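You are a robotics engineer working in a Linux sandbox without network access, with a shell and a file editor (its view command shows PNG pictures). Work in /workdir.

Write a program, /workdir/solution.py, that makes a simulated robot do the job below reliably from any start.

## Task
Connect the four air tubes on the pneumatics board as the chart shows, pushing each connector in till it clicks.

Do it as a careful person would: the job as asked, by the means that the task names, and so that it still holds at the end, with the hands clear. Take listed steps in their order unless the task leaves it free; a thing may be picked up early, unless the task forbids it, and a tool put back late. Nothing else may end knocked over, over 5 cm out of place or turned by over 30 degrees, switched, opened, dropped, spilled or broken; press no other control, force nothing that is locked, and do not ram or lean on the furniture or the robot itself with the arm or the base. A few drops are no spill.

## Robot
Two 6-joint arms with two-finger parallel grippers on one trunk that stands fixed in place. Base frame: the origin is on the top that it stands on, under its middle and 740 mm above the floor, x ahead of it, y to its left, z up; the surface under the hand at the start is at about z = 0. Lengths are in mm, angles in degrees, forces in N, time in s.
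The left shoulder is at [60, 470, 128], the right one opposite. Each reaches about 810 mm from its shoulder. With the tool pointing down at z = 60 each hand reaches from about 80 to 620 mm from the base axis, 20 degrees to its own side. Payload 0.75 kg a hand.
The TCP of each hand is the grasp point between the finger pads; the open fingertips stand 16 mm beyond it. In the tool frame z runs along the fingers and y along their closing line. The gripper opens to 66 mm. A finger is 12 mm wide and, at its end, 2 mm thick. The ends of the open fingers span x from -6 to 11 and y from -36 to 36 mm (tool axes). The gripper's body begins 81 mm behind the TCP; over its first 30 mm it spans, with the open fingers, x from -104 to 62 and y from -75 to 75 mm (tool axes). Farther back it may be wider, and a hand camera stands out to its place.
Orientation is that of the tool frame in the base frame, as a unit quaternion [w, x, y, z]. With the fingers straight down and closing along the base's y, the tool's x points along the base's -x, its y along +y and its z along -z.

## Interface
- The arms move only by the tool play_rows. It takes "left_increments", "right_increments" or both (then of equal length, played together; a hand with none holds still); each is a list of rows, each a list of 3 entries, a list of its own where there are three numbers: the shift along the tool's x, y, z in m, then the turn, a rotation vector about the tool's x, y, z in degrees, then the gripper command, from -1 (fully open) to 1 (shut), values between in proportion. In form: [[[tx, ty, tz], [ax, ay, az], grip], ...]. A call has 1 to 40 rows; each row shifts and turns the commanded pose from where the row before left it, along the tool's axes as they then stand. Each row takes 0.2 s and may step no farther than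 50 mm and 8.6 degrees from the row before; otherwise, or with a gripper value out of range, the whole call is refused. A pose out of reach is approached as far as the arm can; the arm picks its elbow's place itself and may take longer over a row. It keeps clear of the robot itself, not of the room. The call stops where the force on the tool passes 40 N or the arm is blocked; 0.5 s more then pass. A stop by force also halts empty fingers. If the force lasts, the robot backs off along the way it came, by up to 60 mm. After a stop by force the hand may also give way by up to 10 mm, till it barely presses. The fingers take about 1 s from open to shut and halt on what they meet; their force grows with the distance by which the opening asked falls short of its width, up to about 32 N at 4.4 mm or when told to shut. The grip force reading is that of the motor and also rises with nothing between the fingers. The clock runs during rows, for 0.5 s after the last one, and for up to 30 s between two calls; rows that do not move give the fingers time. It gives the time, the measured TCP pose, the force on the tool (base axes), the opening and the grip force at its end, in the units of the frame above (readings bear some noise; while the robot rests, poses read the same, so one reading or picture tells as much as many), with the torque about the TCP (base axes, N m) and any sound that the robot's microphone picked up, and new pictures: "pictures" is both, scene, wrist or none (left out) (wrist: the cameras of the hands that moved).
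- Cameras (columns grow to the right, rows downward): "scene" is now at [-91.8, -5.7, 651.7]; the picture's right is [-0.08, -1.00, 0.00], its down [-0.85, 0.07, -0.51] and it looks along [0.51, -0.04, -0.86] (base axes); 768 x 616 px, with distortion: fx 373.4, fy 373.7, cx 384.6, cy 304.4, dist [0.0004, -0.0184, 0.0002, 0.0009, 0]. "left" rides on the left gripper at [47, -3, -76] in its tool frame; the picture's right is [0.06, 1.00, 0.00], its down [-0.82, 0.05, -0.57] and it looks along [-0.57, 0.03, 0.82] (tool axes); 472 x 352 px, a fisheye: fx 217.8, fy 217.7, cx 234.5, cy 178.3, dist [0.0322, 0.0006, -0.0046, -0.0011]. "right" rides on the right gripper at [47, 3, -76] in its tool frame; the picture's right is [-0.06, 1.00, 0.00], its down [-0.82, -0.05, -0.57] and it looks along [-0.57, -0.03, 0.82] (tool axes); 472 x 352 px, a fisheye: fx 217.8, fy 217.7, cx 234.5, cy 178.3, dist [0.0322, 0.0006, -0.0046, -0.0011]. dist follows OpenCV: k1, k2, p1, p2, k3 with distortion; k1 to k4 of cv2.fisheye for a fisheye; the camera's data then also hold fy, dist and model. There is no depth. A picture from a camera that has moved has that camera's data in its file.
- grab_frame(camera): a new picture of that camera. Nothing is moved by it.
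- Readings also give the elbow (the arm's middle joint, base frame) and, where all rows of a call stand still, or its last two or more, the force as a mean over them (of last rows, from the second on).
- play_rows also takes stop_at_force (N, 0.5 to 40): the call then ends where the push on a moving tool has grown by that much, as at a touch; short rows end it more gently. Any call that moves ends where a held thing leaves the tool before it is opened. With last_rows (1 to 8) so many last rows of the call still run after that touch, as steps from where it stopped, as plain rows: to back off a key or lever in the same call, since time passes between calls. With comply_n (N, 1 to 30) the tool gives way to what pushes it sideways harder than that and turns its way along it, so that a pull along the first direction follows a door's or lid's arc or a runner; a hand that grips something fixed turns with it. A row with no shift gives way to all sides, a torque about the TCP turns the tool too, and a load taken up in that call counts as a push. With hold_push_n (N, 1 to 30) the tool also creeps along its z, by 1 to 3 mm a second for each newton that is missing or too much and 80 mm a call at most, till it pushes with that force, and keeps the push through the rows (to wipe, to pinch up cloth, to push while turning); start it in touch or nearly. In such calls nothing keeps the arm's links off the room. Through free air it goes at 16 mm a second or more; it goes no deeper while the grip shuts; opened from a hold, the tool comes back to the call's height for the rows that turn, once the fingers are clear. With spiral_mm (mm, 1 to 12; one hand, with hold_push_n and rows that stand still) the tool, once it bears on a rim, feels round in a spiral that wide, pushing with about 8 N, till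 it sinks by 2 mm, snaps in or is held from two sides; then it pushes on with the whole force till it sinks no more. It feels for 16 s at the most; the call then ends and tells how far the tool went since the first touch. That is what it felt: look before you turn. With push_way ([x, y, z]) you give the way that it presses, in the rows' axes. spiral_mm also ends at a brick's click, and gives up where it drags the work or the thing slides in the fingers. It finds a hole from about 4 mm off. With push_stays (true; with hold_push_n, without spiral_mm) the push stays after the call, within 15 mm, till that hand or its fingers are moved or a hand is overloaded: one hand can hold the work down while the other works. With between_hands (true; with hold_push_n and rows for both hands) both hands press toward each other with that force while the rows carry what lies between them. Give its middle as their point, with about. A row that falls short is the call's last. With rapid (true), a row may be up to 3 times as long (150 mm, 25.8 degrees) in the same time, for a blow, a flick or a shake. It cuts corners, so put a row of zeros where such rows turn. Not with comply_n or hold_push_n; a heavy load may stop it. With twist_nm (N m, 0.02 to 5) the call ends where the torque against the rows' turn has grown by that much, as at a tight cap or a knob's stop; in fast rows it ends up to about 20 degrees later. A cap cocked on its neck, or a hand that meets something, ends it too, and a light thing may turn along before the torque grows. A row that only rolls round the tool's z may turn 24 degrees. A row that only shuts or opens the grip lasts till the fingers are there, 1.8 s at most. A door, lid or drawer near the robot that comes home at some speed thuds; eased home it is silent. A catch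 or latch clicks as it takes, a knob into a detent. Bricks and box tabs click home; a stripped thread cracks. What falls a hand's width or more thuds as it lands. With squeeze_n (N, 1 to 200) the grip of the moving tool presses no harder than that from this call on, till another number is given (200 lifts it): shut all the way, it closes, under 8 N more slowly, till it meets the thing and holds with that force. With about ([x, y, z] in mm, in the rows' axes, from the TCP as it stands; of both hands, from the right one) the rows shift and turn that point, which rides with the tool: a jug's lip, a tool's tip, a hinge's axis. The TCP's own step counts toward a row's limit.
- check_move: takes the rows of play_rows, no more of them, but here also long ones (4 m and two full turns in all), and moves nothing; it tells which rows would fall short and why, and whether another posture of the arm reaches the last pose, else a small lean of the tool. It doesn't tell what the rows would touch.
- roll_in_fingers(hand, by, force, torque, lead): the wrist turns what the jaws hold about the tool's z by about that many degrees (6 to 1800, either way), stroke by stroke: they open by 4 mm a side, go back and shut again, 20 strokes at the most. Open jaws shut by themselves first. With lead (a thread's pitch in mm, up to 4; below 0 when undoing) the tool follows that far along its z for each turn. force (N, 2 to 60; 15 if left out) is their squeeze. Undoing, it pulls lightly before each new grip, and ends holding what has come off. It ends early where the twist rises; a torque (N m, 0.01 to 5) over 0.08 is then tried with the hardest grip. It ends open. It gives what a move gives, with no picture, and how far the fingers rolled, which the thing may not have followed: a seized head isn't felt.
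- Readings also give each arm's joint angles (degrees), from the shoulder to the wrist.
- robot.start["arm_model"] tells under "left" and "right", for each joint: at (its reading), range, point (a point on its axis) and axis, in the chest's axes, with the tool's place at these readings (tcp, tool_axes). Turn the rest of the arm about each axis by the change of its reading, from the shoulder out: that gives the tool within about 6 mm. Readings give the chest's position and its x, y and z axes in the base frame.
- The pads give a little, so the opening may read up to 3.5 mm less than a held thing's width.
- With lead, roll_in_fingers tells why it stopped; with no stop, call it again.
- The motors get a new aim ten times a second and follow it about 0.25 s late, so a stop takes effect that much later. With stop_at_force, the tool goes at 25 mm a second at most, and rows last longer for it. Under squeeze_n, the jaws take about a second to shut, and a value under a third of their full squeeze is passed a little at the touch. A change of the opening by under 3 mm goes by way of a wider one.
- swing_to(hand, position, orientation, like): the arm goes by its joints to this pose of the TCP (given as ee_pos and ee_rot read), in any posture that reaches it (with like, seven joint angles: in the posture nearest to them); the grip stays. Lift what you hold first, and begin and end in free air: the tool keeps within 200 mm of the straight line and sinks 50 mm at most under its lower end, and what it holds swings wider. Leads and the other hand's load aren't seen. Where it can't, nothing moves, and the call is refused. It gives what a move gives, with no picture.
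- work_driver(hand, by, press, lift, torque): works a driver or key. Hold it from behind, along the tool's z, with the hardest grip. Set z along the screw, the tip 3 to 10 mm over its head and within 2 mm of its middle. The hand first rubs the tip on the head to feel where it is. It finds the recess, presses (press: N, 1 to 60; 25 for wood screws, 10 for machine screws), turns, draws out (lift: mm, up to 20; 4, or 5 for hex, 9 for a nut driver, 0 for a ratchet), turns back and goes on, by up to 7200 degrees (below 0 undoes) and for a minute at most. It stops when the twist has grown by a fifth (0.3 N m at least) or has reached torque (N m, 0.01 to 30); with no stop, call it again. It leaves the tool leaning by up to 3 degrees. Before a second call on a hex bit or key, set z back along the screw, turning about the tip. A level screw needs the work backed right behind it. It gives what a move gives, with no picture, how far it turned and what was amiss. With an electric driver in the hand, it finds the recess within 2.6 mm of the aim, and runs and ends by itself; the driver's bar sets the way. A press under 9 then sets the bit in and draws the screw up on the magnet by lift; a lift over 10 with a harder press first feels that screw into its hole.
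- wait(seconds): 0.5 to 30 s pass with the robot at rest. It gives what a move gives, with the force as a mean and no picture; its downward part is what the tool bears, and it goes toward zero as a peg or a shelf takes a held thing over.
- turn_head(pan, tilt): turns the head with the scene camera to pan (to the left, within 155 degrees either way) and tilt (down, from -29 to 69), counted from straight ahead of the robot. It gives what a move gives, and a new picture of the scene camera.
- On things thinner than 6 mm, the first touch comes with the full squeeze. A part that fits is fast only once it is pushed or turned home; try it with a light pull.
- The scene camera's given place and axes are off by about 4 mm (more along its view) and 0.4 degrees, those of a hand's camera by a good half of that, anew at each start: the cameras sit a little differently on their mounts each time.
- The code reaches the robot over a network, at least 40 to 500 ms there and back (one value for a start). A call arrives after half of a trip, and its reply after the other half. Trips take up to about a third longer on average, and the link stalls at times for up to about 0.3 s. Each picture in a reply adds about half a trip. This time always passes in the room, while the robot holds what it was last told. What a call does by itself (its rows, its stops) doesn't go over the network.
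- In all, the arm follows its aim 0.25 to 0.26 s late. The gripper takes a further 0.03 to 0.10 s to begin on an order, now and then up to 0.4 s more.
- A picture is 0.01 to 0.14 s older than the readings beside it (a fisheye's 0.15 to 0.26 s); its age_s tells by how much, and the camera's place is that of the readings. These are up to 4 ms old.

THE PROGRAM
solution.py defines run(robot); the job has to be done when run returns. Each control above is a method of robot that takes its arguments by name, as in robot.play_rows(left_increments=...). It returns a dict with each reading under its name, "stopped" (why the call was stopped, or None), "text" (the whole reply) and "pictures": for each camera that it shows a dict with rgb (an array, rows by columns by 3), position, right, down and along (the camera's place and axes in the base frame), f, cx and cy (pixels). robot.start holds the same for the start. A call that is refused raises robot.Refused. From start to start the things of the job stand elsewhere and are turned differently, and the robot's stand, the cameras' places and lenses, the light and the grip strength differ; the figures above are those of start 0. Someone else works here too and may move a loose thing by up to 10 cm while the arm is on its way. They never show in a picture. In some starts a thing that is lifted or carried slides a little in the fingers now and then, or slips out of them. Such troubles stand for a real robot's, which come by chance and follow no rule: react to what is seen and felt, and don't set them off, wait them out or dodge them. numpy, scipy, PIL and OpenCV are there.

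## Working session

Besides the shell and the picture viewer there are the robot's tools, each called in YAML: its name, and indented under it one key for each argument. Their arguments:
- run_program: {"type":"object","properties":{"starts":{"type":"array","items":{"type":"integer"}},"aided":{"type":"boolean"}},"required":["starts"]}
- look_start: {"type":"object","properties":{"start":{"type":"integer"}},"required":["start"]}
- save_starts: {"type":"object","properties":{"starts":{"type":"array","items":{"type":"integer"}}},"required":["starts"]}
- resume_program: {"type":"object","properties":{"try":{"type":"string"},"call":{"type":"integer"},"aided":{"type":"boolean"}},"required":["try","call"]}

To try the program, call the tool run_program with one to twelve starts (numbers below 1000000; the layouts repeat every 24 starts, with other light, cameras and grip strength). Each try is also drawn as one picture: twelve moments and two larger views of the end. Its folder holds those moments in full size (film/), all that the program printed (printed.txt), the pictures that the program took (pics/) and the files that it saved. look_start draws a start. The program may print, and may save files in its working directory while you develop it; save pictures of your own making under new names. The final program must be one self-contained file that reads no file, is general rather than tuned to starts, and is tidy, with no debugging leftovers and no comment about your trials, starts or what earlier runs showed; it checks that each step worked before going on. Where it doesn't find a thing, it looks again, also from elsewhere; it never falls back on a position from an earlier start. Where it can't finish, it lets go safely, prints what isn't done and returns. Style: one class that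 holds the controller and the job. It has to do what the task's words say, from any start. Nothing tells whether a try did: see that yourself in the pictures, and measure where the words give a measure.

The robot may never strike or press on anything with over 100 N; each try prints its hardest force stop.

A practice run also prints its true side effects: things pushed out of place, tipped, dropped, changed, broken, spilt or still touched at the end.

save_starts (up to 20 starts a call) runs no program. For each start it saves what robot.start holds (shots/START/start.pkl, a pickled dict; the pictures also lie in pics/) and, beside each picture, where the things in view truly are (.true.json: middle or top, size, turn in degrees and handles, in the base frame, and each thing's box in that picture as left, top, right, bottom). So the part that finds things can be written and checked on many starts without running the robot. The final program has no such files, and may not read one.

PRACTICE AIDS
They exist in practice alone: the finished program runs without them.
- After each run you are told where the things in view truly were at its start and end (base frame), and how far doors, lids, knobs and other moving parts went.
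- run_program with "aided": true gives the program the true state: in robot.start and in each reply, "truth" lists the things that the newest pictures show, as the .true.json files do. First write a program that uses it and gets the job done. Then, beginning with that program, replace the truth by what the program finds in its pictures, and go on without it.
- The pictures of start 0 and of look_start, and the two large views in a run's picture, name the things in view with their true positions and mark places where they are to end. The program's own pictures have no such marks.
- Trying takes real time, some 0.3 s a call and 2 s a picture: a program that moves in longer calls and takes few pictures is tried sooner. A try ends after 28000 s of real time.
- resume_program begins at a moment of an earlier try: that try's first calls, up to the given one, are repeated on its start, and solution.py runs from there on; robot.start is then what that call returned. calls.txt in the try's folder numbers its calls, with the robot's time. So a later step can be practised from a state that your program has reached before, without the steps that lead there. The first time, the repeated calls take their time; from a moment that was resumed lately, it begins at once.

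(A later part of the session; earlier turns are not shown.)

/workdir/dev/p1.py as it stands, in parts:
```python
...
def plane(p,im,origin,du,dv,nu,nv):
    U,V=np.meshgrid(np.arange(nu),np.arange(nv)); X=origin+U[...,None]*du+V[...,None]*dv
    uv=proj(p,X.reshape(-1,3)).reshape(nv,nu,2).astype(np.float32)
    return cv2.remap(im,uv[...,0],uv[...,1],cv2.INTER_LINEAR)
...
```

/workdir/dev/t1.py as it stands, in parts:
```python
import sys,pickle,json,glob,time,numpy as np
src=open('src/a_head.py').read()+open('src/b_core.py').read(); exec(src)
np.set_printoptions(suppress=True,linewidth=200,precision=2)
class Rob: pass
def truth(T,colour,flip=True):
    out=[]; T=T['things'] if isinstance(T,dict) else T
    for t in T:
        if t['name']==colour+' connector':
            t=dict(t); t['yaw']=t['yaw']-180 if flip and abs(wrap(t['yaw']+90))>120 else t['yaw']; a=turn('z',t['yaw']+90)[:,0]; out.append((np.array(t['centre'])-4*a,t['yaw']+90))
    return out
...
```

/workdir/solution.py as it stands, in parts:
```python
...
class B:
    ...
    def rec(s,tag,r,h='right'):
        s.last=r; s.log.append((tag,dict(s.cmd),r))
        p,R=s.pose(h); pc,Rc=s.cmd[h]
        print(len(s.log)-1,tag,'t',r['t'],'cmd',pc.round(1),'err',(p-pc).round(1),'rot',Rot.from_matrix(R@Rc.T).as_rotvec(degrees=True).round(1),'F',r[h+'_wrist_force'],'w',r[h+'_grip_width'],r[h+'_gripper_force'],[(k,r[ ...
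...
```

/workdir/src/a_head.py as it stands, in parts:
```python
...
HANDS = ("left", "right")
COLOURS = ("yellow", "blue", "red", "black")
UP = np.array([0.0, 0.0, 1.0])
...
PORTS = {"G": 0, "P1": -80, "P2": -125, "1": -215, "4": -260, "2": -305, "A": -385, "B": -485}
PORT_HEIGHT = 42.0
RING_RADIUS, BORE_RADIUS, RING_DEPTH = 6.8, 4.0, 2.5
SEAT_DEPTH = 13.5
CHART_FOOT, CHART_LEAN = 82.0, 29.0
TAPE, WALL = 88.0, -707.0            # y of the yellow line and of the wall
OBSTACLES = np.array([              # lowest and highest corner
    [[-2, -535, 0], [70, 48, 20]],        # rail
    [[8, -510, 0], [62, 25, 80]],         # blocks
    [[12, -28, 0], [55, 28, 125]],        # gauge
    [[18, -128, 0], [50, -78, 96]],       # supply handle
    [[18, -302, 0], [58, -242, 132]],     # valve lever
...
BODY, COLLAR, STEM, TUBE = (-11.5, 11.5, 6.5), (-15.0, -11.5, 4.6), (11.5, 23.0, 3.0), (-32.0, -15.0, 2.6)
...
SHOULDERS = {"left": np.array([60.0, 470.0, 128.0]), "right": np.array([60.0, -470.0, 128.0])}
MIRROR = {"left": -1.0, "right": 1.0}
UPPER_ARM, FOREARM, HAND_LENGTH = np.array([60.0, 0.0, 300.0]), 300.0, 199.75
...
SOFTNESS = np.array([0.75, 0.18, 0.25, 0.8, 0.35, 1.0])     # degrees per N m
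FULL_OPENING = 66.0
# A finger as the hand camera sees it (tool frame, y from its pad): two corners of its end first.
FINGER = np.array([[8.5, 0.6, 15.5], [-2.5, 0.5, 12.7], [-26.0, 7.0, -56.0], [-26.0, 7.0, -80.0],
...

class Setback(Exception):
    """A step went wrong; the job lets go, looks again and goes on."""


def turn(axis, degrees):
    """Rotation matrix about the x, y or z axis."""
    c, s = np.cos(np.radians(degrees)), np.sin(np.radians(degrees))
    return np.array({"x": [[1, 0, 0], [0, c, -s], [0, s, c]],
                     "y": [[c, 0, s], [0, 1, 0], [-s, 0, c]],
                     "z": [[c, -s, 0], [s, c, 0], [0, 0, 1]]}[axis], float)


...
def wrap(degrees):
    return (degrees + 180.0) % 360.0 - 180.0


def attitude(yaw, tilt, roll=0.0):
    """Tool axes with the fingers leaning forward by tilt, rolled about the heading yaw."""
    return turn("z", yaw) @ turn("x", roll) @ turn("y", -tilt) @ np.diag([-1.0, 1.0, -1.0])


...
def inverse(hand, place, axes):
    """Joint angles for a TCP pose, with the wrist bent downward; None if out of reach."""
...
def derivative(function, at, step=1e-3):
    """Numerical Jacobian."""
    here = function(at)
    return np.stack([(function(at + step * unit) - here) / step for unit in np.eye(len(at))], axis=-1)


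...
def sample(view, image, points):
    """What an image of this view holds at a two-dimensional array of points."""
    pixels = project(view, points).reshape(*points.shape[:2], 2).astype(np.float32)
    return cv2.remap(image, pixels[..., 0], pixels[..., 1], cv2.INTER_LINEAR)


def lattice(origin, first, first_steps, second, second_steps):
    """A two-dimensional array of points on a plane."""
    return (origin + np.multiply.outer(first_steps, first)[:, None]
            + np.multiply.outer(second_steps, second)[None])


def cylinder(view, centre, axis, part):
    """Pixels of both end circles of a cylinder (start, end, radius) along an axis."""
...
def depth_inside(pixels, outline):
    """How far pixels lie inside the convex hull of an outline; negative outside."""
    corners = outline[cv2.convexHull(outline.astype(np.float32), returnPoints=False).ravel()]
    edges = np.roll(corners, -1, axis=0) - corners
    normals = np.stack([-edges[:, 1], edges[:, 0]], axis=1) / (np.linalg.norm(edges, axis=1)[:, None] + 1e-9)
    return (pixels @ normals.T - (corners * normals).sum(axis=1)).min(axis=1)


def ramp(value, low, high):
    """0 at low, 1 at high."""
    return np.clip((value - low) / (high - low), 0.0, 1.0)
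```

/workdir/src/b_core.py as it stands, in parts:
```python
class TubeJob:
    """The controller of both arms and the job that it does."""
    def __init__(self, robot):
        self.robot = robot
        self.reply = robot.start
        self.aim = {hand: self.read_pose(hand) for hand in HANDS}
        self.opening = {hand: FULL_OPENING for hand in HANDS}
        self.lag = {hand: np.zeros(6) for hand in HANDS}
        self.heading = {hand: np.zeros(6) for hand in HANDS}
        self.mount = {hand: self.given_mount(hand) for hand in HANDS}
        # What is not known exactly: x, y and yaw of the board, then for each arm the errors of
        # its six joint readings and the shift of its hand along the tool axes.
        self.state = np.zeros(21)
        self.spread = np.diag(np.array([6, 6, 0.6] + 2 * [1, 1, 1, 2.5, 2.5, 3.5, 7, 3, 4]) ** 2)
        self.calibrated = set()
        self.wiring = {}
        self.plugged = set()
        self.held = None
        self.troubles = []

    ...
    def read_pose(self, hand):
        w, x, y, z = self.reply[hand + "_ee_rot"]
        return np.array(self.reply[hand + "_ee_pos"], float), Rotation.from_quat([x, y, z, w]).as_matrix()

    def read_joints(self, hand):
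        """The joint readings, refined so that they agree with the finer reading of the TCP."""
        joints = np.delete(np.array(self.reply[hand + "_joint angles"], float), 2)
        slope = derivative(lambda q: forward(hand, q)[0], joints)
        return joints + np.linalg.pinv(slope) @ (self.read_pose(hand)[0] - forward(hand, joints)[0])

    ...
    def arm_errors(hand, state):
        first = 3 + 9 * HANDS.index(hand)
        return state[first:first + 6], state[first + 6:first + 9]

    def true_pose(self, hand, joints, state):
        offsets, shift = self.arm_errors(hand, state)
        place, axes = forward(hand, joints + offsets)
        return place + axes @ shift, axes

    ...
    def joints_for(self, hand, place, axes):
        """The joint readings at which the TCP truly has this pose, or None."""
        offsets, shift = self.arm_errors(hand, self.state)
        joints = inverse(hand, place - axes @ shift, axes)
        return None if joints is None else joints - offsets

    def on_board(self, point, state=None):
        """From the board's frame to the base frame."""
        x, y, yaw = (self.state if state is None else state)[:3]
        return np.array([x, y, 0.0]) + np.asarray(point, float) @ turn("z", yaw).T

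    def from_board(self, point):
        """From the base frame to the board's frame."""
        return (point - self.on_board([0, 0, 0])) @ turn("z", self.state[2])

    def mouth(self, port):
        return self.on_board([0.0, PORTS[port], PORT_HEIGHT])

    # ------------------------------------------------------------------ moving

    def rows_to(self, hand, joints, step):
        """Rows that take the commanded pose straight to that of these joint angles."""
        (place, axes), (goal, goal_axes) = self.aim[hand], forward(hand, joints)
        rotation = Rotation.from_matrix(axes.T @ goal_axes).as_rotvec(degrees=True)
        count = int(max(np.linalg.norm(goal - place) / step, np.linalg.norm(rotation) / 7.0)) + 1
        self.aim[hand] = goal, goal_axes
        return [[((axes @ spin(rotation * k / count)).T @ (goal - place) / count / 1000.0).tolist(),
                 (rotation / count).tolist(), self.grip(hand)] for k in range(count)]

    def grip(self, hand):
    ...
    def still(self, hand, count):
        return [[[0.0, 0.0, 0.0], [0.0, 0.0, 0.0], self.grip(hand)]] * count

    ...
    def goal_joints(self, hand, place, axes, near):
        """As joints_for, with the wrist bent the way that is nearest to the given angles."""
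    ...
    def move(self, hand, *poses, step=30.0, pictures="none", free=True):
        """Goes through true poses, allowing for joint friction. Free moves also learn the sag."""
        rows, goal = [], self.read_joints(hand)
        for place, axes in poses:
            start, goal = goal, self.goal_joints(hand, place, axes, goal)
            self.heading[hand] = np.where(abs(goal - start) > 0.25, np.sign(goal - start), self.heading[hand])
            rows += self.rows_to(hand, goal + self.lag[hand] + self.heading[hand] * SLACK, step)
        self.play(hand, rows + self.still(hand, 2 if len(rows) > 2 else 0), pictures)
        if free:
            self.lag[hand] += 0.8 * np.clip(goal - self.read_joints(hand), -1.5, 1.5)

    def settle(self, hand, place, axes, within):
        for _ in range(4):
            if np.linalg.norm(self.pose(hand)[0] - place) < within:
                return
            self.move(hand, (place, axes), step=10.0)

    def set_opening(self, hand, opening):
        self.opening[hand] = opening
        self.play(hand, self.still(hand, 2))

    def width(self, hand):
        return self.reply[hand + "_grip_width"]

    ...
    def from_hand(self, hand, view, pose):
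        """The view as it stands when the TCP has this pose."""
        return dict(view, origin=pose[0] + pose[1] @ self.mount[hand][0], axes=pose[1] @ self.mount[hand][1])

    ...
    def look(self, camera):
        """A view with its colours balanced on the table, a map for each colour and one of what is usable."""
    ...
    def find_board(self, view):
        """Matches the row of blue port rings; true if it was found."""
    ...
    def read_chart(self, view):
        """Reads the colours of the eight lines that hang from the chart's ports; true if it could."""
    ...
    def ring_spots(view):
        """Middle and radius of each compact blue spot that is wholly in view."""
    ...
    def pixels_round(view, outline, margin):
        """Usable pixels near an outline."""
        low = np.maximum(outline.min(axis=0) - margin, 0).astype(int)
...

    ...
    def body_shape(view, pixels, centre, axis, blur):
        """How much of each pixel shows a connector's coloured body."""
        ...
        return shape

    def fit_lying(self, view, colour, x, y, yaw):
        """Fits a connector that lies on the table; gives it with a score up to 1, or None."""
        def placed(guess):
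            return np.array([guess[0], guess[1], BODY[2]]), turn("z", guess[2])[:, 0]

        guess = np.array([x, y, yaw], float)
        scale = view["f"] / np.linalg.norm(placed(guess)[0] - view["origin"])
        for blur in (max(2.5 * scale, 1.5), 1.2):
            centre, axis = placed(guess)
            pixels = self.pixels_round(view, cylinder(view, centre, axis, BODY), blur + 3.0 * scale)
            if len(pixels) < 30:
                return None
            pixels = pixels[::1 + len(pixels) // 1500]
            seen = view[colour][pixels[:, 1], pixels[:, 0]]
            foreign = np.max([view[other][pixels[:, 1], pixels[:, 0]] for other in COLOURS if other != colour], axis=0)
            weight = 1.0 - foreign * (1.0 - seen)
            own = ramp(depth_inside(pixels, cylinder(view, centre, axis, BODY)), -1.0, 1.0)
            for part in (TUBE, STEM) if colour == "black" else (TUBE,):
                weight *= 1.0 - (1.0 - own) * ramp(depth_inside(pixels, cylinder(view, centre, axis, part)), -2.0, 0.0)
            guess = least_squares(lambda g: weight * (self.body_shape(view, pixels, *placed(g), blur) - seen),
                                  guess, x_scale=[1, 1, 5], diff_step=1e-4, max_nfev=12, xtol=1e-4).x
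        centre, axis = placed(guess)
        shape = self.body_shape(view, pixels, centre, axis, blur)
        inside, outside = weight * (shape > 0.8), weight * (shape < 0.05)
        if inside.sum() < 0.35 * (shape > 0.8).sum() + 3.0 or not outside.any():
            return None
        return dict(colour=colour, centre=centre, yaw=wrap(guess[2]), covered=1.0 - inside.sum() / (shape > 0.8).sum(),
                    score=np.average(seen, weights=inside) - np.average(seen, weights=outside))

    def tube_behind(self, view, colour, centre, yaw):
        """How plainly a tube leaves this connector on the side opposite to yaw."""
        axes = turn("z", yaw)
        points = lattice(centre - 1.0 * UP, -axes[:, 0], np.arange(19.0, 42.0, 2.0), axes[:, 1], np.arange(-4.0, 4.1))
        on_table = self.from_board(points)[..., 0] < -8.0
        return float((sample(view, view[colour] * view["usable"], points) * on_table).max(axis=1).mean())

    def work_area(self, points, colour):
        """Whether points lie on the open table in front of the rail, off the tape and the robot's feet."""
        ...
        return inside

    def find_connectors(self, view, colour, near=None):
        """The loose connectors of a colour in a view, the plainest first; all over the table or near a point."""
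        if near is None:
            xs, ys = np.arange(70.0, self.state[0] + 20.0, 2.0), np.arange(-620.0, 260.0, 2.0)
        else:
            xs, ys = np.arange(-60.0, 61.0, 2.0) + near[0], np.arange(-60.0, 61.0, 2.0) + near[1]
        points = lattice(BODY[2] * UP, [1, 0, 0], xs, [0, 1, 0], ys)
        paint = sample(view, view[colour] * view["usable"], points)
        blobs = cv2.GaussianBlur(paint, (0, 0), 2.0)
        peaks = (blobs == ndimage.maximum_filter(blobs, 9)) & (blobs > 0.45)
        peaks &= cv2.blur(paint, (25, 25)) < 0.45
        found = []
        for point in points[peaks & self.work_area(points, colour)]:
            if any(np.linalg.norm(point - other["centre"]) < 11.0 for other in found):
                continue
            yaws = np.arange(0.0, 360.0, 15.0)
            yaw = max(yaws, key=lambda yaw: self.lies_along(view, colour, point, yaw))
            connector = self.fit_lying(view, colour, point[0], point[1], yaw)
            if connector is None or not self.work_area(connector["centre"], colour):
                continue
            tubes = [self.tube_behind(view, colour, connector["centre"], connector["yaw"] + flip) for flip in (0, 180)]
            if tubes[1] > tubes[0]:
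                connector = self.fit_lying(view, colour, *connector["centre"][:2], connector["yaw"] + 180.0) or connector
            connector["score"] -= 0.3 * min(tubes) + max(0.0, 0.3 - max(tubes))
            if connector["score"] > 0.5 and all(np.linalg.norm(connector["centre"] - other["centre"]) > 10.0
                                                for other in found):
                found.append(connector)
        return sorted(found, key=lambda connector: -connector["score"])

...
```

View /workdir/v/m.png

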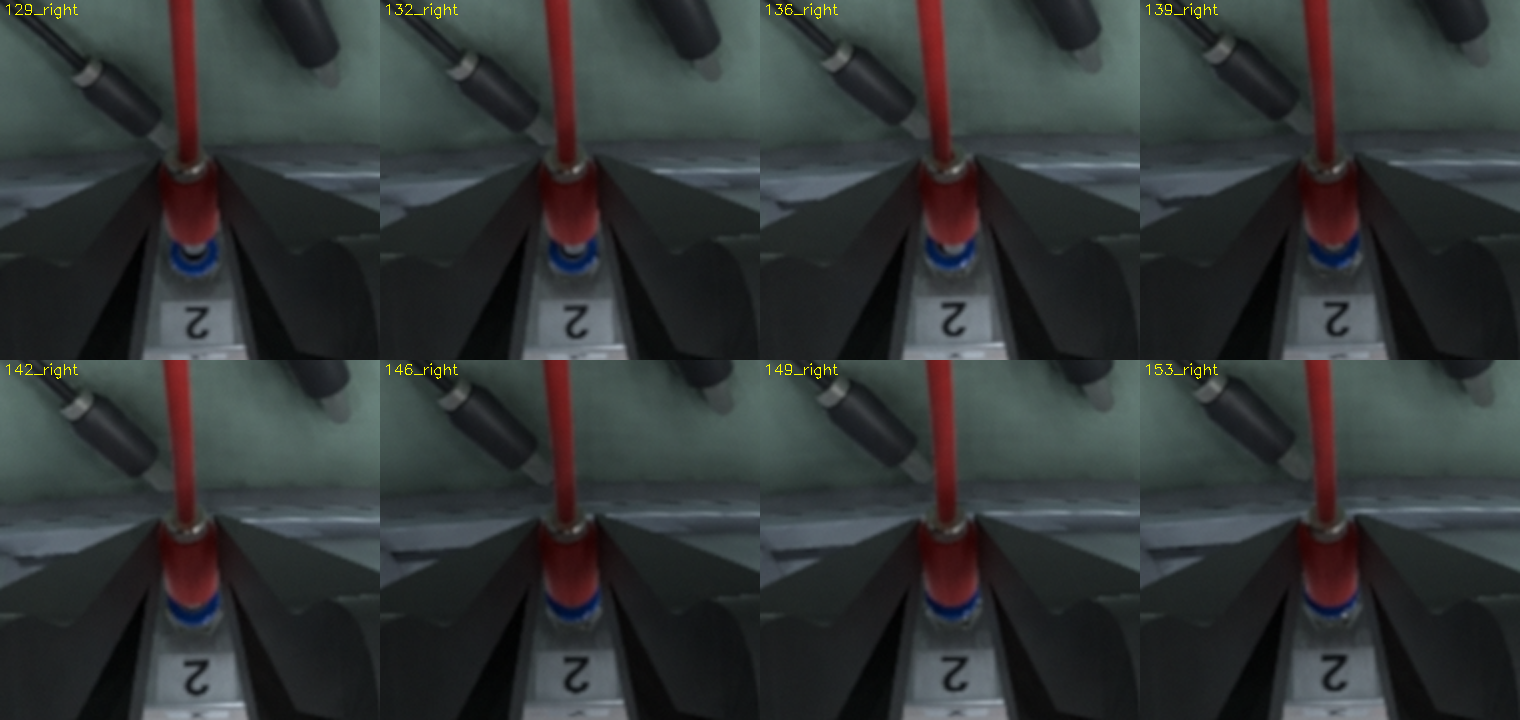

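```bash
cd /workdir && cat > /tmp/a.py <<'E'
import sys; sys.path.insert(0,'dev')
from t1 import *
st=pickle.load(open('shots/0/start.pkl','rb'))
print([k for k in st if k not in('pictures',)])
for h in HANDS: print(h,[j['range'] for j in st['arm_model'][h]['joints']] if 'joints' in st['arm_model'][h] else st['arm_model'][h])
for s in range(24):
    r=Rob(); r.start=pickle.load(open(f'shots/{s}/start.pkl','rb')); j=TubeJob(r)
    v=j.look('scene'); j.find_board(v)
    T=json.load(open(glob.glob(f'shots/{s}/pics/*scene.true.json')[0]))
    print(s,j.state[:3],np.round(r.start['right_ee_pos']),np.round(r.start['left_ee_pos']),' '.join(c[:3]+''.join('(%d,%d,%d)'%(x[0],x[1],wrap(y)) for x,y in truth(T,c)) for c in COLOURS))
E
python /tmp/a.py; cat runs/010_start0/calls.txt | tail -3; cat runs/010_start0/printed.txt | tail
```

```text
['stopped', 'text', 't', 'left_ee_pos', 'left_ee_rot', 'left_wrist_force', 'left_wrist_torque', 'left_grip_width', 'left_gripper_force', 'left_joint angles', 'left_elbow', 'right_ee_pos', 'right_ee_rot', 'right_wrist_force', 'right_wrist_torque', 'right_grip_width', 'right_gripper_force', 'right_joint angles', 'right_elbow', 'chest position', 'chest axes', 'head pan, tilt', 'arm_model']
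left {'at': [0.39, -3.51, 0.0, 87.89, -0.12, 96.71, 0.36], 'range': [[-175.0, 175.0], [-104.0, 70.0], [0.0, 0.0], [2.0, 178.0], [-175.0, 175.0], [-105.0, 126.0], [-175.0, 175.0]], 'point': [[60.0, 470.0, -48.0], [60.0, 470.0, 0.0], [60.0, 470.0, 0.0], [101.1, 469.7, 303.1], [300.1, 468.3, 322.7], [399.6, 467.7, 332.5], [397.6, 467.9, 227.7]], 'axis': [[0.0, 0.0, -1.0], [0.0069, 1.0, 0.0], [0.0, 0.0, 0.0], [0.0069, 1.0, 0.0], [-0.9952, 0.0069, -0.0978], [0.0067, 1.0, 0.002], [0.0191, -0.0021, 0.9998]], 'slides': [False, False, False, False, False, False, False], 'tcp': [395.9, 468.1, 132.8], 'tool_axes': [[-0.9998, -0.0004, 0.0183], [-0.0003, 1.0, 0.0021], [-0.0183, 0.0021, -0.9998]]}
right {'at': [21.79, -10.8, 0.0, 94.43, 0.01, 97.51, 21.72], 'range': [[-175.0, 175.0], [-104.0, 70.0], [0.0, 0.0], [2.0, 178.0], [-175.0, 175.0], [-105.0, 126.0], [-175.0, 175.0]], 'point': [[60.0, -470.0, -48.0], [60.0, -470.0, 0.0], [60.0, -470.0, 0.0], [62.1, -469.2, 305.9], [246.7, -395.4, 328.1], [338.9, -358.5, 339.2], [337.0, -359.2, 234.4]], 'axis': [[0.0, 0.0, 1.0], [-0.3712, 0.9285, 0.0], [0.0, 0.0, 0.0], [-0.3712, 0.9285, 0.0], [0.9228, 0.3689, 0.111], [-0.3713, 0.9285, 0.0002], [-0.0185, -0.0072, -0.9998]], 'slides': [False, False, False, False, False, False, False], 'tcp': [335.3, -359.9, 139.5], 'tool_axes': [[-0.9998, -0.0004, 0.0177], [-0.0005, 1.0, -0.0072], [-0.0177, -0.0072, -0.9998]]}
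0 [419. 107.   0.] [ 336. -360.  267.] [396. 468. 261.] yel(292,-172,6)(298,-226,5) blu(345,94,10)(354,41,10) red(323,-22,22)(344,-72,22) bla(367,-169,29)(393,-217,29)
1 [417. 106.   0.] [ 399. -438.  267.] [396. 470. 261.] yel(315,-137,14)(329,-190,14) blu(341,122,-29)(315,75,-29) red(319,7,-6)(313,-46,-6) bla(387,-333,-25)(364,-382,-25)
2 [381.  101.   -0.5] [ 250. -336.  374.] [300. 469. 324.] yel(295,-139,18)(311,-190,18) blu(254,92,-34)(224,47,-34) red(292,8,6)(298,-45,6) bla(306,-253,39)(340,-295,39)
3 [469.  55.   0.] [ 294. -358.  361.] [300. 470. 324.] yel(437,-245,-22)(417,-295,-22) blu(427,63,11)(437,10,11) red(392,-84,24)(414,-133,24) bla(278,-254,17)(294,-305,17)
4 [379. 108.   0.] [ 299. -432.  328.] [300. 470. 322.] yel(236,-72,11)(246,-125,11) blu(273,93,-7)(270,38,-10) red(333,32,-13)(326,-21,-11) bla(273,-200,23)(294,-249,23)
5 [423.  102.    0.5] [ 358. -338.  267.] [396. 470. 261.] yel(378,-195,-36)(346,-238,-36) blu(365,121,-9)(356,67,-9) red(366,23,12)(378,-29,12) bla(374,-311,2)(375,-365,2)
6 [429.  99.   0.] [ 332. -398.  289.] [396. 469. 282.] yel(370,-137,-29)(345,-186,-30) blu(297,110,30)(324,64,30) red(329,-6,8)(322,-61,4) bla(294,-278,-33)(265,-323,-33)
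7 [417.  109.    0.5] [ 343. -434.  268.] [396. 471. 261.] yel(391,-162,12)(401,-215,12) blu(312,109,11)(322,56,11) red(359,-73,-5)(355,-126,-5) bla(231,-214,1)(233,-268,1)
8 [430.  99.   0.] [ 300. -378.  268.] [396. 472. 261.] yel(306,-135,-20)(285,-185,-22) blu(341,106,4)(345,53,4) red(340,-8,30)(367,-55,30) bla(304,-281,-8)(297,-334,-8)
9 [429. 100.   0.] [ 285. -340.  300.] [396. 470. 293.] yel(370,-203,14)(383,-255,14) blu(334,66,15)(349,15,17) red(333,-60,3)(352,-96,7) bla(367,-336,5)(371,-389,5)
10 [423.   46.    0.5] [ 299. -347.  333.] [300. 470. 324.] yel(358,-236,16)(373,-288,16) blu(250,-55,5)(255,-109,5) red(385,-40,-26)(362,-89,-26) bla(370,-415,37)(403,-458,37)
11 [425. 102.   0.] [ 270. -320.  367.] [300. 471. 324.] yel(298,-147,18)(315,-198,18) blu(268,41,-29)(242,-6,-29) red(388,51,1)(389,-2,1) bla(341,-257,4)(345,-310,4)
12 [426. 106.   0.] [ 314. -328.  301.] [397. 472. 293.] yel(335,-175,-23)(328,-230,-20) blu(300,49,-24)(278,0,-24) red(298,-45,14)(300,-69,-15) bla(278,-292,-11)(267,-344,-11)
13 [429.   98.    0.5] [ 400. -375.  266.] [396. 470. 259.] yel(394,-156,-28)(369,-204,-28) blu(339,114,22)(360,64,22) red(308,-89,30)(335,-136,30) bla(313,-298,-30)(285,-344,-30)
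14 [421.  103.    0.5] [ 381. -359.  267.] [396. 469. 261.] yel(319,-208,29)(346,-255,29) blu(362,90,28)(382,40,29) red(305,-9,7)(310,-78,1) bla(401,-272,-10)(393,-325,-10)
15 [419.  108.   -0.5] [ 383. -370.  267.] [396. 471. 261.] yel(376,-213,17)(392,-264,17) blu(283,64,26)(307,15,26) red(385,-100,-3)(382,-154,-3) bla(345,-351,2)(347,-405,2)
16 [415.  103.    0.5] [ 268. -359.  268.] [395. 468. 262.] yel(344,-126,-23)(322,-176,-20) blu(347,66,-9)(338,13,-9) red(292,-84,-4)(277,-116,-1) bla(391,-248,-21)(372,-298,-21)
17 [424.  100.   -0.5] [ 345. -342.  292.] [396. 471. 285.] yel(391,-178,10)(400,-231,8) blu(315,130,3)(317,76,3) red(291,-58,-11)(281,-111,-11) bla(400,-319,-28)(374,-367,-28)
18 [426. 109.   0.] [ 287. -304.  329.] [300. 469. 323.] yel(379,-132,3)(381,-186,3) blu(272,72,33)(301,27,33) red(293,-88,-11)(283,-141,-11) bla(287,-200,-27)(262,-248,-27)
19 [463.  54.   0.] [ 367. -469.  298.] [396. 469. 292.] yel(394,-188,1)(395,-242,1) blu(416,95,-17)(400,43,-17) red(422,-51,-25)(400,-100,-25) bla(407,-343,13)(419,-395,13)
20 [459.  60.   0.] [ 363. -451.  300.] [396. 469. 294.] yel(388,-229,5)(396,-289,-3) blu(327,-1,0)(327,-55,0) red(376,-127,13)(368,-174,15) bla(378,-353,15)(392,-405,15)
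21 [371.  65.   0.] [ 364. -406.  268.] [396. 470. 261.] yel(271,-204,8)(267,-251,7) blu(233,24,29)(259,-22,29) red(284,-90,8)(292,-143,8) bla(267,-341,-32)(241,-385,-34)
22 [370. 103.   0.] [ 365. -383.  268.] [396. 469. 261.] yel(233,-140,38)(263,-185,35) blu(323,143,-16)(308,91,-16) red(319,-27,-12)(307,-80,-12) bla(218,-260,7)(217,-313,0)
23 [434. 109.   0.] [ 308. -324.  289.] [396. 470. 282.] yel(393,-188,-29)(367,-236,-29) blu(242,0,0)(242,-54,0) red(382,41,-22)(362,-8,-22) bla(337,-330,22)(357,-381,22)
139 143.1 s play_rows
140 144.8 s play_rows
141 147.4 s play_rows
```

```bash
cd /workdir && python - <<'E'
import re
p='src/a_head.py'; s=open(p).read()
s=s.replace('''FULL_OPENING = 66.0
''','''FULL_OPENING, PICK_OPENING = 66.0, 25.0
TILTS, ROLLS = (30.0, 22.0, 38.0, 14.0, 6.0), (0.0, 10.0, 20.0, 30.0, -10.0, -20.0, -30.0)
HAND_BODY = np.array([[x, y, -81.0] for x in np.linspace(-104, 62, 7) for y in np.linspace(-75, 75, 7)])
FINGERTIPS = np.array([[x, y, 16.0] for x in (-6.0, 9.0) for y in (-15.0, 15.0)])
''')
s=s.replace('''

class Setback(Exception):''','''# Where a hand stands to calibrate its arm on the ports: x, y, z in the board's frame, yaw, tilt.
LOOKOUTS = {"left": [(-110, -70, 190, -25, 35), (-70, -110, 130, -25, 40), (-75, -10, 130, 0, 25)],
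            "right": [(-110, -300, 190, 0, 32), (-70, -400, 130, 15, 28), (-70, -200, 125, -15, 40),
                      (-70, -90, 135, 20, 25)]}


class Setback(Exception):''')
open(p,'w').write(s)

p='src/b_core.py'; s=open(p).read()
s=s.replace('''        self.aim = {hand: self.read_pose(hand) for hand in HANDS}
''','''        self.home = {hand: self.read_pose(hand) for hand in HANDS}
        self.aim = dict(self.home)
''')
s=s.replace('''        return self.on_board([0.0, PORTS[port], PORT_HEIGHT])
''','''        return self.on_board([0.0, PORTS[port], PORT_HEIGHT])

    def inward(self):
        """The direction in which the connectors go in."""
        return turn("z", self.state[2])[:, 0]

    def learn(self, miss, doubt):
        """Improves the state from something felt: miss(state) is zero but for this doubt."""
        slope = derivative(miss, self.state)
        gain = self.spread @ slope.T @ np.linalg.inv(slope @ self.spread @ slope.T + doubt ** 2 * np.eye(len(slope)))
        self.state = self.state - gain @ miss(self.state)
        self.spread = self.spread - gain @ slope @ self.spread
''')
s=s.replace('''self.still(hand, 2 if len(rows) > 2 else 0), pictures)''','''self.still(hand, 2 if len(rows) > 2 or pictures != "none" else 0), pictures)''')
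a=s.index('    def fit_lying('); b=s.index('    def tube_behind(')
s=s[:a]+'''    def fit_body(self, view, colour, placed, guess, stiffness=0.0):
        """Fits a connector whose centre and axis are placed(guess), held near the guess by stiffness.

        Gives the best guess, a score up to 1 and the share of the body that other things cover.
        """
        first = guess = np.array(guess, float)
        scale = view["f"] / np.linalg.norm(placed(guess)[0] - view["origin"])
        for blur in (max(2.5 * scale, 1.5), 1.2):
            centre, axis = placed(guess)
            pixels = self.pixels_round(view, cylinder(view, centre, axis, BODY), blur + 3.0 * scale)
            if len(pixels) < 30:
                return guess, 0.0, 1.0
            pixels = pixels[::1 + len(pixels) // 1500]
            seen = view[colour][pixels[:, 1], pixels[:, 0]]
            foreign = np.max([view[other][pixels[:, 1], pixels[:, 0]] for other in COLOURS if other != colour], axis=0)
            weight = 1.0 - foreign * (1.0 - seen)
            own = ramp(depth_inside(pixels, cylinder(view, centre, axis, BODY)), -1.0, 1.0)
            for part in (TUBE, STEM) if colour == "black" else (TUBE,):
                weight *= 1.0 - (1.0 - own) * ramp(depth_inside(pixels, cylinder(view, centre, axis, part)), -2.0, 0.0)

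            def residual(change):
                shape = self.body_shape(view, pixels, *placed(guess + change), blur)
                return np.concatenate([weight * (shape - seen), stiffness * (guess + change - first)])

            guess = guess + least_squares(residual, 0.0 * guess, lambda at: derivative(residual, at, 0.02),
                                          max_nfev=12, ftol=1e-3).x
        shape = self.body_shape(view, pixels, *placed(guess), blur)
        inside, outside = weight * (shape > 0.8), weight * (shape < 0.05)
        if inside.sum() < 0.35 * (shape > 0.8).sum() + 3.0 or not outside.any():
            return guess, 0.0, 1.0
        score = np.average(seen, weights=inside) - np.average(seen, weights=outside)
        return guess, score, 1.0 - inside.sum() / (shape > 0.8).sum()

    def fit_lying(self, view, colour, centre, yaw):
        """Fits a connector that lies on the table near this pose."""
        def placed(guess):
            return np.array([guess[0], guess[1], BODY[2]]), turn("z", 4.0 * guess[2])[:, 0]

        guess, score, covered = self.fit_body(view, colour, placed, [centre[0], centre[1], yaw / 4.0])
        return dict(colour=colour, centre=placed(guess)[0], yaw=wrap(4.0 * guess[2]), score=score, covered=covered)

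'''+s[b:]
s=s.replace('''            connector = self.fit_lying(view, colour, point[0], point[1], yaw)
            if connector is None or not self.work_area(connector["centre"], colour):
                continue
''','''            connector = self.fit_lying(view, colour, point, yaw)
            if connector["score"] < 0.3 or not self.work_area(connector["centre"], colour):
                continue
''')
s=s.replace('''self.fit_lying(view, colour, *connector["centre"][:2], connector["yaw"] + 180.0) or connector''','''self.fit_lying(view, colour, connector["centre"], connector["yaw"] + 180.0)''')
open(p,'w').write(s)
E
cat > src/c_job.py <<'E'

    # ------------------------------------------------------------------ what an arm can do

    def strain(self, hand, place, axes):
        """How awkward a pose of the TCP is; infinite if it is out of reach or the hand would touch something."""
        joints = self.joints_for(hand, place, axes)
        if joints is None:
            return np.inf
        span = np.linalg.norm(place - HAND_LENGTH * axes[:, 2] - SHOULDERS[hand])
        elbow = SHOULDERS[hand] + turn("z", MIRROR[hand] * joints[0]) @ turn("y", joints[1]) @ (UPPER_ARM[2] * UP)
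        body = self.from_board(place + HAND_BODY @ axes.T)
        gaps = np.maximum(OBSTACLES[:, None, 0] - body, body - OBSTACLES[:, None, 1]).max(axis=2)
        before_chart = CHART_FOOT + body[:, 2] * np.tan(np.radians(CHART_LEAN)) - body[:, 0]
        margins = np.array([(590.0 - span) / 35.0, (63.0 - joints[1]) / 6.0, (170.0 - joints[2]) / 6.0,
                            (125.0 - abs(joints[3])) / 20.0, (joints[4] - 8.0) / 8.0, (120.0 - joints[4]) / 6.0,
                            (165.0 - abs(joints[5])) / 10.0, (self.from_board(elbow)[1] - WALL - 70.0) / 15.0,
                            (gaps.min() - 4.0) / 8.0, (body[:, 2].min() - 20.0) / 12.0,
                            (before_chart.min() - 15.0) / 10.0, (body[:, 1].min() - WALL - 30.0) / 10.0])
        return np.inf if margins.min() < 0.0 else 2.0 * np.exp(-margins).sum()

    @staticmethod
    def grip_of(tilt):
        """How a connector sits in fingers that took it from the table with this tilt."""
        axes = attitude(0.0, tilt)
        drop = BODY[2] + (FINGERTIPS @ axes[2]).min()
        return dict(tilt=tilt, centre=np.array([2.5, 0.0, (drop - 2.5 * axes[2, 0]) / axes[2, 2]]) + 2.0 * axes[0])

    @staticmethod
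    def holding_pose(grip, centre, yaw, roll=0.0):
        """The pose of the TCP that puts a connector held this way level at a centre, heading along yaw."""
        axes = attitude(yaw, grip["tilt"], roll)
        return centre - axes @ grip["centre"], axes

    def plugging_pose(self, grip, tip, roll):
        return self.holding_pose(grip, tip - STEM[1] * self.inward(), self.state[2], roll)

    def table_cost(self, hand, grip, centre, yaw):
        """The strain of taking a connector from this place on the table, or of laying it there."""
        place, axes = self.holding_pose(grip, centre, yaw)
        to_rail = OBSTACLES[0, 0, 0] - self.from_board(place + FINGERTIPS @ axes.T)[:, 0].max()
        return (max(self.strain(hand, place + height * UP, axes) for height in (0.0, 65.0))
                + 4.0 * ramp(to_rail, 2.0, -8.0) + abs(grip["tilt"] - TILTS[0]) / 25.0)

    def plug_cost(self, hand, grip, port):
        """The least strain of plugging into a port, and the roll about the port's axis that gives it."""
        def cost(roll):
            tips = [self.mouth(port) + depth * self.inward() for depth in (SEAT_DEPTH, -40.0)]
            return max(self.strain(hand, *self.plugging_pose(grip, tip, roll)) for tip in tips) + (roll / 30.0) ** 2

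        return min((cost(roll), roll) for roll in ROLLS)

    # ------------------------------------------------------------------ choosing the next step

    def open_ports(self, colour):
        """From left to right."""
        return [port for port in PORTS if self.wiring[port] == colour and port not in self.plugged]

    def choices(self, view):
        """The loose connectors in a view, each with its port and with how little it should come first."""
        for colour in COLOURS:
            ports = self.open_ports(colour)
            found = self.find_connectors(view, colour) if ports else []
            for connector in found:
                connector["doubt"] = 6.0 * max(0.0, 0.85 - connector["score"]) + sum(
                    1.5 for other in self.troubles
                    if other["colour"] == colour and np.linalg.norm(other["centre"] - connector["centre"]) < 25.0)
            likely = sorted(found, key=lambda connector: -connector["score"])[:len(ports)]
            for connector in found:
                cost = connector["doubt"] + 3.0 * connector["covered"]
                cost += 0.0 if any(connector is other for other in likely) else 3.0
                others = [other for other in likely if other is not connector]
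                if len(ports) == 1 or not others:
                    yield connector, min(ports, key=lambda port: abs(self.mouth(port) - connector["centre"])[1]), cost
                    continue
                left, other_left = [(one["centre"] - 90.0 * turn("z", one["yaw"])[:, 0])[1]
                                    for one in (connector, others[0])]
                port, outward = (ports[0], 1.0) if left > other_left else (ports[1], -1.0)
                crossing = outward * (others[0]["centre"] - self.mouth(port))[1]
                yield connector, port, cost + 2.0 + 2.5 * ramp(crossing, -20.0, 40.0)

    def plan(self, view):
        """The best next step as connector, hand, tilt and port; without a port it is for the other hand."""
        steps = []
        for connector, port, cost in self.choices(view):
            for hand in self.calibrated:
                for tilt in TILTS:
                    grip = self.grip_of(tilt)
                    pick = cost + self.table_cost(hand, grip, connector["centre"], connector["yaw"])
                    if pick < np.inf:
                        steps.append((pick + self.plug_cost(hand, grip, port)[0], connector, hand, tilt, port))
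                        steps.append((pick + 5.0, connector, hand, tilt, None))
        return min(steps, key=lambda step: step[0])[1:] if steps else None

    def free_spot(self, hand, view, near):
        """A clear place on the table near a point, where a hand can lay the held connector down."""
        colour = self.held["colour"]
        paint = np.max([view[other] for other in COLOURS if other != colour], axis=0)
        anchors = [self.mouth(port) for port in self.plugged if self.wiring[port] == colour]
        steps = np.arange(-30.0, 31.0, 2.0)

        def cost(spot):
            clutter = sample(view, paint, lattice(spot, [1, 0, 0], steps, [0, 0.7, 0], steps)).mean()
            taut = any(np.linalg.norm(spot - anchor) > 230.0 for anchor in anchors)
            return (self.table_cost(hand, self.held, spot, self.state[2]) + 30.0 * clutter + 10.0 * taut
                    + np.linalg.norm(spot - near) / 50.0)

        return min((self.on_board([x, y, BODY[2]]) for x in range(-160, -69, 30) for y in range(-480, 1, 20)), key=cost)

    # ------------------------------------------------------------------ picking up and laying down

    def touch_down(self, hand, place, axes):
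        """Lowers the fingertips till they rest lightly on what is under them."""
        for height in (3.0, -1.0, -4.0, -7.0, -10.0, -13.0):
            self.move(hand, (place + height * UP, axes), step=4.0, free=False)
            if self.pose(hand)[0][2] - place[2] - height > 3.0:
                return
        raise Setback("the fingers did not meet the table")

    def look_again(self, hand, connector, view):
        seen = self.fit_lying(view, connector["colour"], connector["centre"], connector["yaw"])
        if seen["score"] < 0.4 or abs(wrap(seen["yaw"] - connector["yaw"])) > 30.0:
            raise Setback(f"the {hand} hand lost sight of the {connector['colour']} connector")
        return seen

    def stand_over(self, hand, connector, grip):
        """Sets the open fingers on the table to both sides of a connector."""
        self.opening[hand] = PICK_OPENING
        place, axes = self.holding_pose(grip, connector["centre"], connector["yaw"])
        self.move(hand, (place + 65.0 * UP, axes), pictures="wrist")
        found = [other for other in self.find_connectors(self.look(hand), connector["colour"], connector["centre"])
                 if np.linalg.norm(other["centre"] - connector["centre"]) < 30.0
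                 and self.table_cost(hand, grip, other["centre"], other["yaw"]) < np.inf]
        if not found:
            raise Setback(f"the {connector['colour']} connector is not where it was seen")
        connector = min(found, key=lambda other: np.linalg.norm(other["centre"] - connector["centre"]))
        for _ in range(3):
            place, axes = self.holding_pose(grip, connector["centre"], connector["yaw"])
            self.move(hand, (place + 16.0 * UP, axes), step=15.0, pictures="wrist")
            connector = self.look_again(hand, connector, self.look(hand))
            place, axes = self.holding_pose(grip, connector["centre"], connector["yaw"])
            self.settle(hand, place + 13.0 * UP, axes, 1.5)
            self.touch_down(hand, place, axes)
            joints = self.read_joints(hand)
            self.learn(lambda state: self.true_pose(hand, joints, state)[0][2:] - place[2], 1.5)
            self.move(hand, self.pose(hand), free=False, pictures="wrist")
            stands, axes = self.pose(hand)
            stands[2] = place[2]
            connector = self.look_again(hand, connector, self.from_hand(hand, self.look(hand), (stands, axes)))
            ahead, aside, _ = (connector["centre"] - stands - axes @ grip["centre"]) @ turn("z", connector["yaw"])
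            if -3.5 < ahead < 4.5 and abs(aside) < 4.0:
                return dict(grip, centre=grip["centre"] + ahead * attitude(0.0, grip["tilt"])[0])
            self.move(hand, (self.pose(hand)[0] + 14.0 * UP, axes), step=10.0)
        raise Setback("the fingers did not get round the connector")

    def pick(self, hand, connector, tilt):
        grip = self.stand_over(hand, connector, self.grip_of(tilt))
        self.set_opening(hand, 0.0)
        self.held = dict(grip, colour=connector["colour"])
        self.check_hold(hand)
        place, axes = self.pose(hand)
        self.move(hand, (place + 75.0 * UP, axes), step=15.0, pictures="wrist")
        self.fit_held(hand, self.look(hand))

    def holds(self, hand):
        return self.held is not None and 9.5 < self.width(hand) < 13.5

    def check_hold(self, hand):
        if not self.holds(hand):
            raise Setback(f"the {hand} fingers do not hold the connector (opening {self.width(hand):.1f})")

    def held_at(self, pose, grip=None):
        """Centre and axis of the held connector when the TCP has this pose."""
        grip = grip or self.held
        return pose[0] + pose[1] @ grip["centre"], pose[1] @ attitude(0.0, grip["tilt"])[0]

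    def tip(self, pose):
        centre, axis = self.held_at(pose)
        return centre + STEM[1] * axis

    def fit_held(self, hand, view):
        """Measures how the connector sits in the fingers."""
        self.check_hold(hand)
        pose = self.pose(hand)

        def grip(guess):
            return dict(self.held, centre=self.held["centre"] + guess[:3] @ attitude(0.0, self.held["tilt"]),
                        tilt=self.held["tilt"] + 4.0 * guess[3])

        guess, score, _ = self.fit_body(view, self.held["colour"], lambda guess: self.held_at(pose, grip(guess)),
                                        np.zeros(4), np.array([1.5, 5.0, 2.5, 4.0]))
        if score < 0.35:
            raise Setback("the connector is not seen in the fingers")
        self.held = grip(guess)

    def carry(self, hand, place, axes, pictures="none"):
        """Takes the held connector over the other tubes to a pose."""
        start, start_axes = self.pose(hand)
        high = max(start[2], 90.0) * UP
        self.move(hand, (start * [1, 1, 0] + high, start_axes), (place * [1, 1, 0] + high, axes), step=20.0)
        self.check_hold(hand)
        self.move(hand, (place, axes), step=12.0, pictures=pictures)

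    def lay_down(self, hand, spot):
        place, axes = self.holding_pose(self.held, spot, self.state[2])
        self.carry(hand, place + 15.0 * UP, axes)
        self.touch_down(hand, place, axes)
        self.let_go(hand)

    def let_go(self, hand):
        """Opens the fingers and draws them away, back and upward."""
        self.move(hand, self.pose(hand), free=False)
        self.set_opening(hand, max(PICK_OPENING, self.width(hand) + 6.0) if self.held else self.opening[hand])
        self.held = None
        place, axes = self.pose(hand)
        clear = place - 20.0 * axes[:, 2] + 10.0 * UP
        self.move(hand, (clear, axes), (clear + max(0.0, 130.0 - clear[2]) * UP, axes), step=15.0)

    # ------------------------------------------------------------------ plugging

    def without(self, view, outlines):
        """The view with these outlines marked as not usable."""
        hidden = np.zeros_like(view["usable"])
        for outline in outlines:
            cv2.fillConvexPoly(hidden, cv2.convexHull(np.round(outline).astype(np.int32)), 1.0)
        return dict(view, usable=view["usable"] * (1.0 - cv2.dilate(hidden, np.ones((3, 3)))))

    def fit_ring(self, hand, view, mouth, reach):
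        """The middle of the blue ring, found within reach of a point and in the same upright plane."""
        centre, axis = self.held_at(self.pose(hand))
        view = self.without(view, [cylinder(view, centre, axis, part) for part in (BODY, STEM, TUBE)])
        board = turn("z", self.state[2])
        steps = np.arange(-reach - 9.0, reach + 9.1, 0.25)
        points = lattice(mouth, board[:, 1], steps, UP, steps)
        ray = (mouth - view["origin"]) @ board
        slant = -RING_DEPTH / 2 * ray[1:] / ray[0]
        across = np.stack(np.meshgrid(*2 * [np.arange(-9.0, 9.1, 0.25)], indexing="ij"), axis=-1)
        ring = np.float32(ramp(np.linalg.norm(across - slant, axis=-1) - RING_RADIUS, 0.9, -0.5)
                          * ramp(np.linalg.norm(across, axis=-1) - BORE_RADIUS, -0.7, 0.7))
        usable, blue = sample(view, view["usable"], points), sample(view, view["blue"], points)
        match = (cv2.matchTemplate(np.float32(2.0 * usable * blue), ring, cv2.TM_CCORR)
                 - cv2.matchTemplate(usable, ring ** 2, cv2.TM_CCORR)) / (ring ** 2).sum()
        if match.max() < 0.12:
            raise Setback("the port is not seen")
        side, height = 0.25 * np.array(np.unravel_index(match.argmax(), match.shape)) - reach
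        return mouth + side * board[:, 1] + height * UP

    def sight_mouth(self, hand, view, mouth, reach):
        """The point nearest to the expected mouth on the line of sight to its ring."""
        ray = self.fit_ring(hand, view, mouth, reach) - view["origin"]
        return view["origin"] + ray * (ray @ (mouth - view["origin"])) / (ray @ ray)

    def line_up(self, hand, mouth, roll):
        """With the tip some way before a port, measures the connector and the mouth again."""
        view = self.look(hand)
        mouth = self.sight_mouth(hand, view, mouth, 14.0)
        self.fit_held(hand, self.without(view, [cylinder(view, mouth, self.inward(), (0.0, 5.0, RING_RADIUS + 1.0))]))
        if self.strain(hand, *self.plugging_pose(self.held, mouth, roll)) == np.inf:
            raise Setback("the connector has turned too far in the fingers")
        self.move(hand, self.plugging_pose(self.held, mouth - 15.0 * self.inward(), roll), step=8.0, pictures="wrist")
        return self.sight_mouth(hand, self.look(hand), mouth, 6.0)

    def depth(self, hand, mouth):
        return (self.tip(self.pose(hand)) - mouth) @ self.inward()

    def joints_at_depth(self, hand, mouth, roll, depth):
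        pose = self.plugging_pose(self.held, mouth + depth * self.inward(), roll)
        return self.goal_joints(hand, *pose, self.read_joints(hand))

    def pressing(self, hand, force):
        """The change of the commanded joint angles that pushes the tip inward with this force."""
        slope = derivative(lambda joints: self.tip(self.true_pose(hand, joints, self.state)), self.read_joints(hand))
        return SOFTNESS * np.degrees(slope.T @ self.inward()) * force / 1000.0

    def feed(self, hand, mouth, roll):
        """Steers the tip into the mouth in small steps, till it is in or held up; gives the command."""
        command, depths = inverse(hand, *self.aim[hand]), [self.depth(hand, mouth)]
        while depths[-1] < 3.0 and len(depths) < 25 and (len(depths) < 5 or depths[-1] - depths[-4] > 1.2):
            command = command + 0.8 * (self.joints_at_depth(hand, mouth, roll, depths[-1] + 2.0) - self.read_joints(hand))
            self.play(hand, self.rows_to(hand, command, 10.0))
            depths.append(self.depth(hand, mouth))
        return command

    def push(self, hand, mouth, roll, command):
        """Pushes on, harder where the tip does not go on, till it clicks; false if it is not in the bore."""
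        first = depth = self.depth(hand, mouth)
        command, force = command - self.joints_at_depth(hand, mouth, roll, depth), 2.5
        for _ in range(30):
            goal = command + self.joints_at_depth(hand, mouth, roll, depth) + self.pressing(hand, force)
            self.play(hand, self.rows_to(hand, goal, 4.0))
            before, depth = depth, self.depth(hand, mouth)
            entered = depth > 7.0 or depth > first + 3.5
            force += 2.5 if depth - before < 1.0 else 0.0
            if self.reply.get("heard") or force > (22.0 if entered else 8.0):
                break
        return entered

    def withstands_pull(self, hand, mouth):
        self.move(hand, self.pose(hand), free=False)
        seated = self.depth(hand, mouth)
        pull = self.read_joints(hand) + self.lag[hand] + self.pressing(hand, -11.0)
        self.play(hand, self.rows_to(hand, pull, 4.0) + self.still(hand, 2))
        self.check_hold(hand)
        return self.depth(hand, mouth) > seated - 3.5

    def plug(self, hand, port):
        cost, roll = self.plug_cost(hand, self.held, port)
        if cost == np.inf:
            raise Setback(f"port {port} is out of reach with this grip")
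        mouth, inward = self.mouth(port), self.inward()
        self.carry(hand, *self.plugging_pose(self.held, mouth - 36.0 * inward, roll), pictures="wrist")
        for attempt in range(8):
            mouth = self.line_up(hand, mouth, roll)
            aim = mouth + SEARCH[attempt] @ turn("z", self.state[2]).T
            if self.push(hand, aim, roll, self.feed(hand, aim, roll)):
                if self.withstands_pull(hand, aim):
                    break
            else:
                mouth = mouth + (self.depth(hand, mouth) - 0.5) * inward
                mouth = self.fit_ring(hand, self.look(hand), mouth, 6.0)
            self.back_out(hand)
            self.move(hand, self.plugging_pose(self.held, mouth - 32.0 * inward, roll), step=8.0, pictures="wrist")
        else:
            raise Setback(f"the connector did not go into port {port}")
        self.plugged.add(port)
        self.move(hand, self.pose(hand), free=False)
        joints = self.read_joints(hand)
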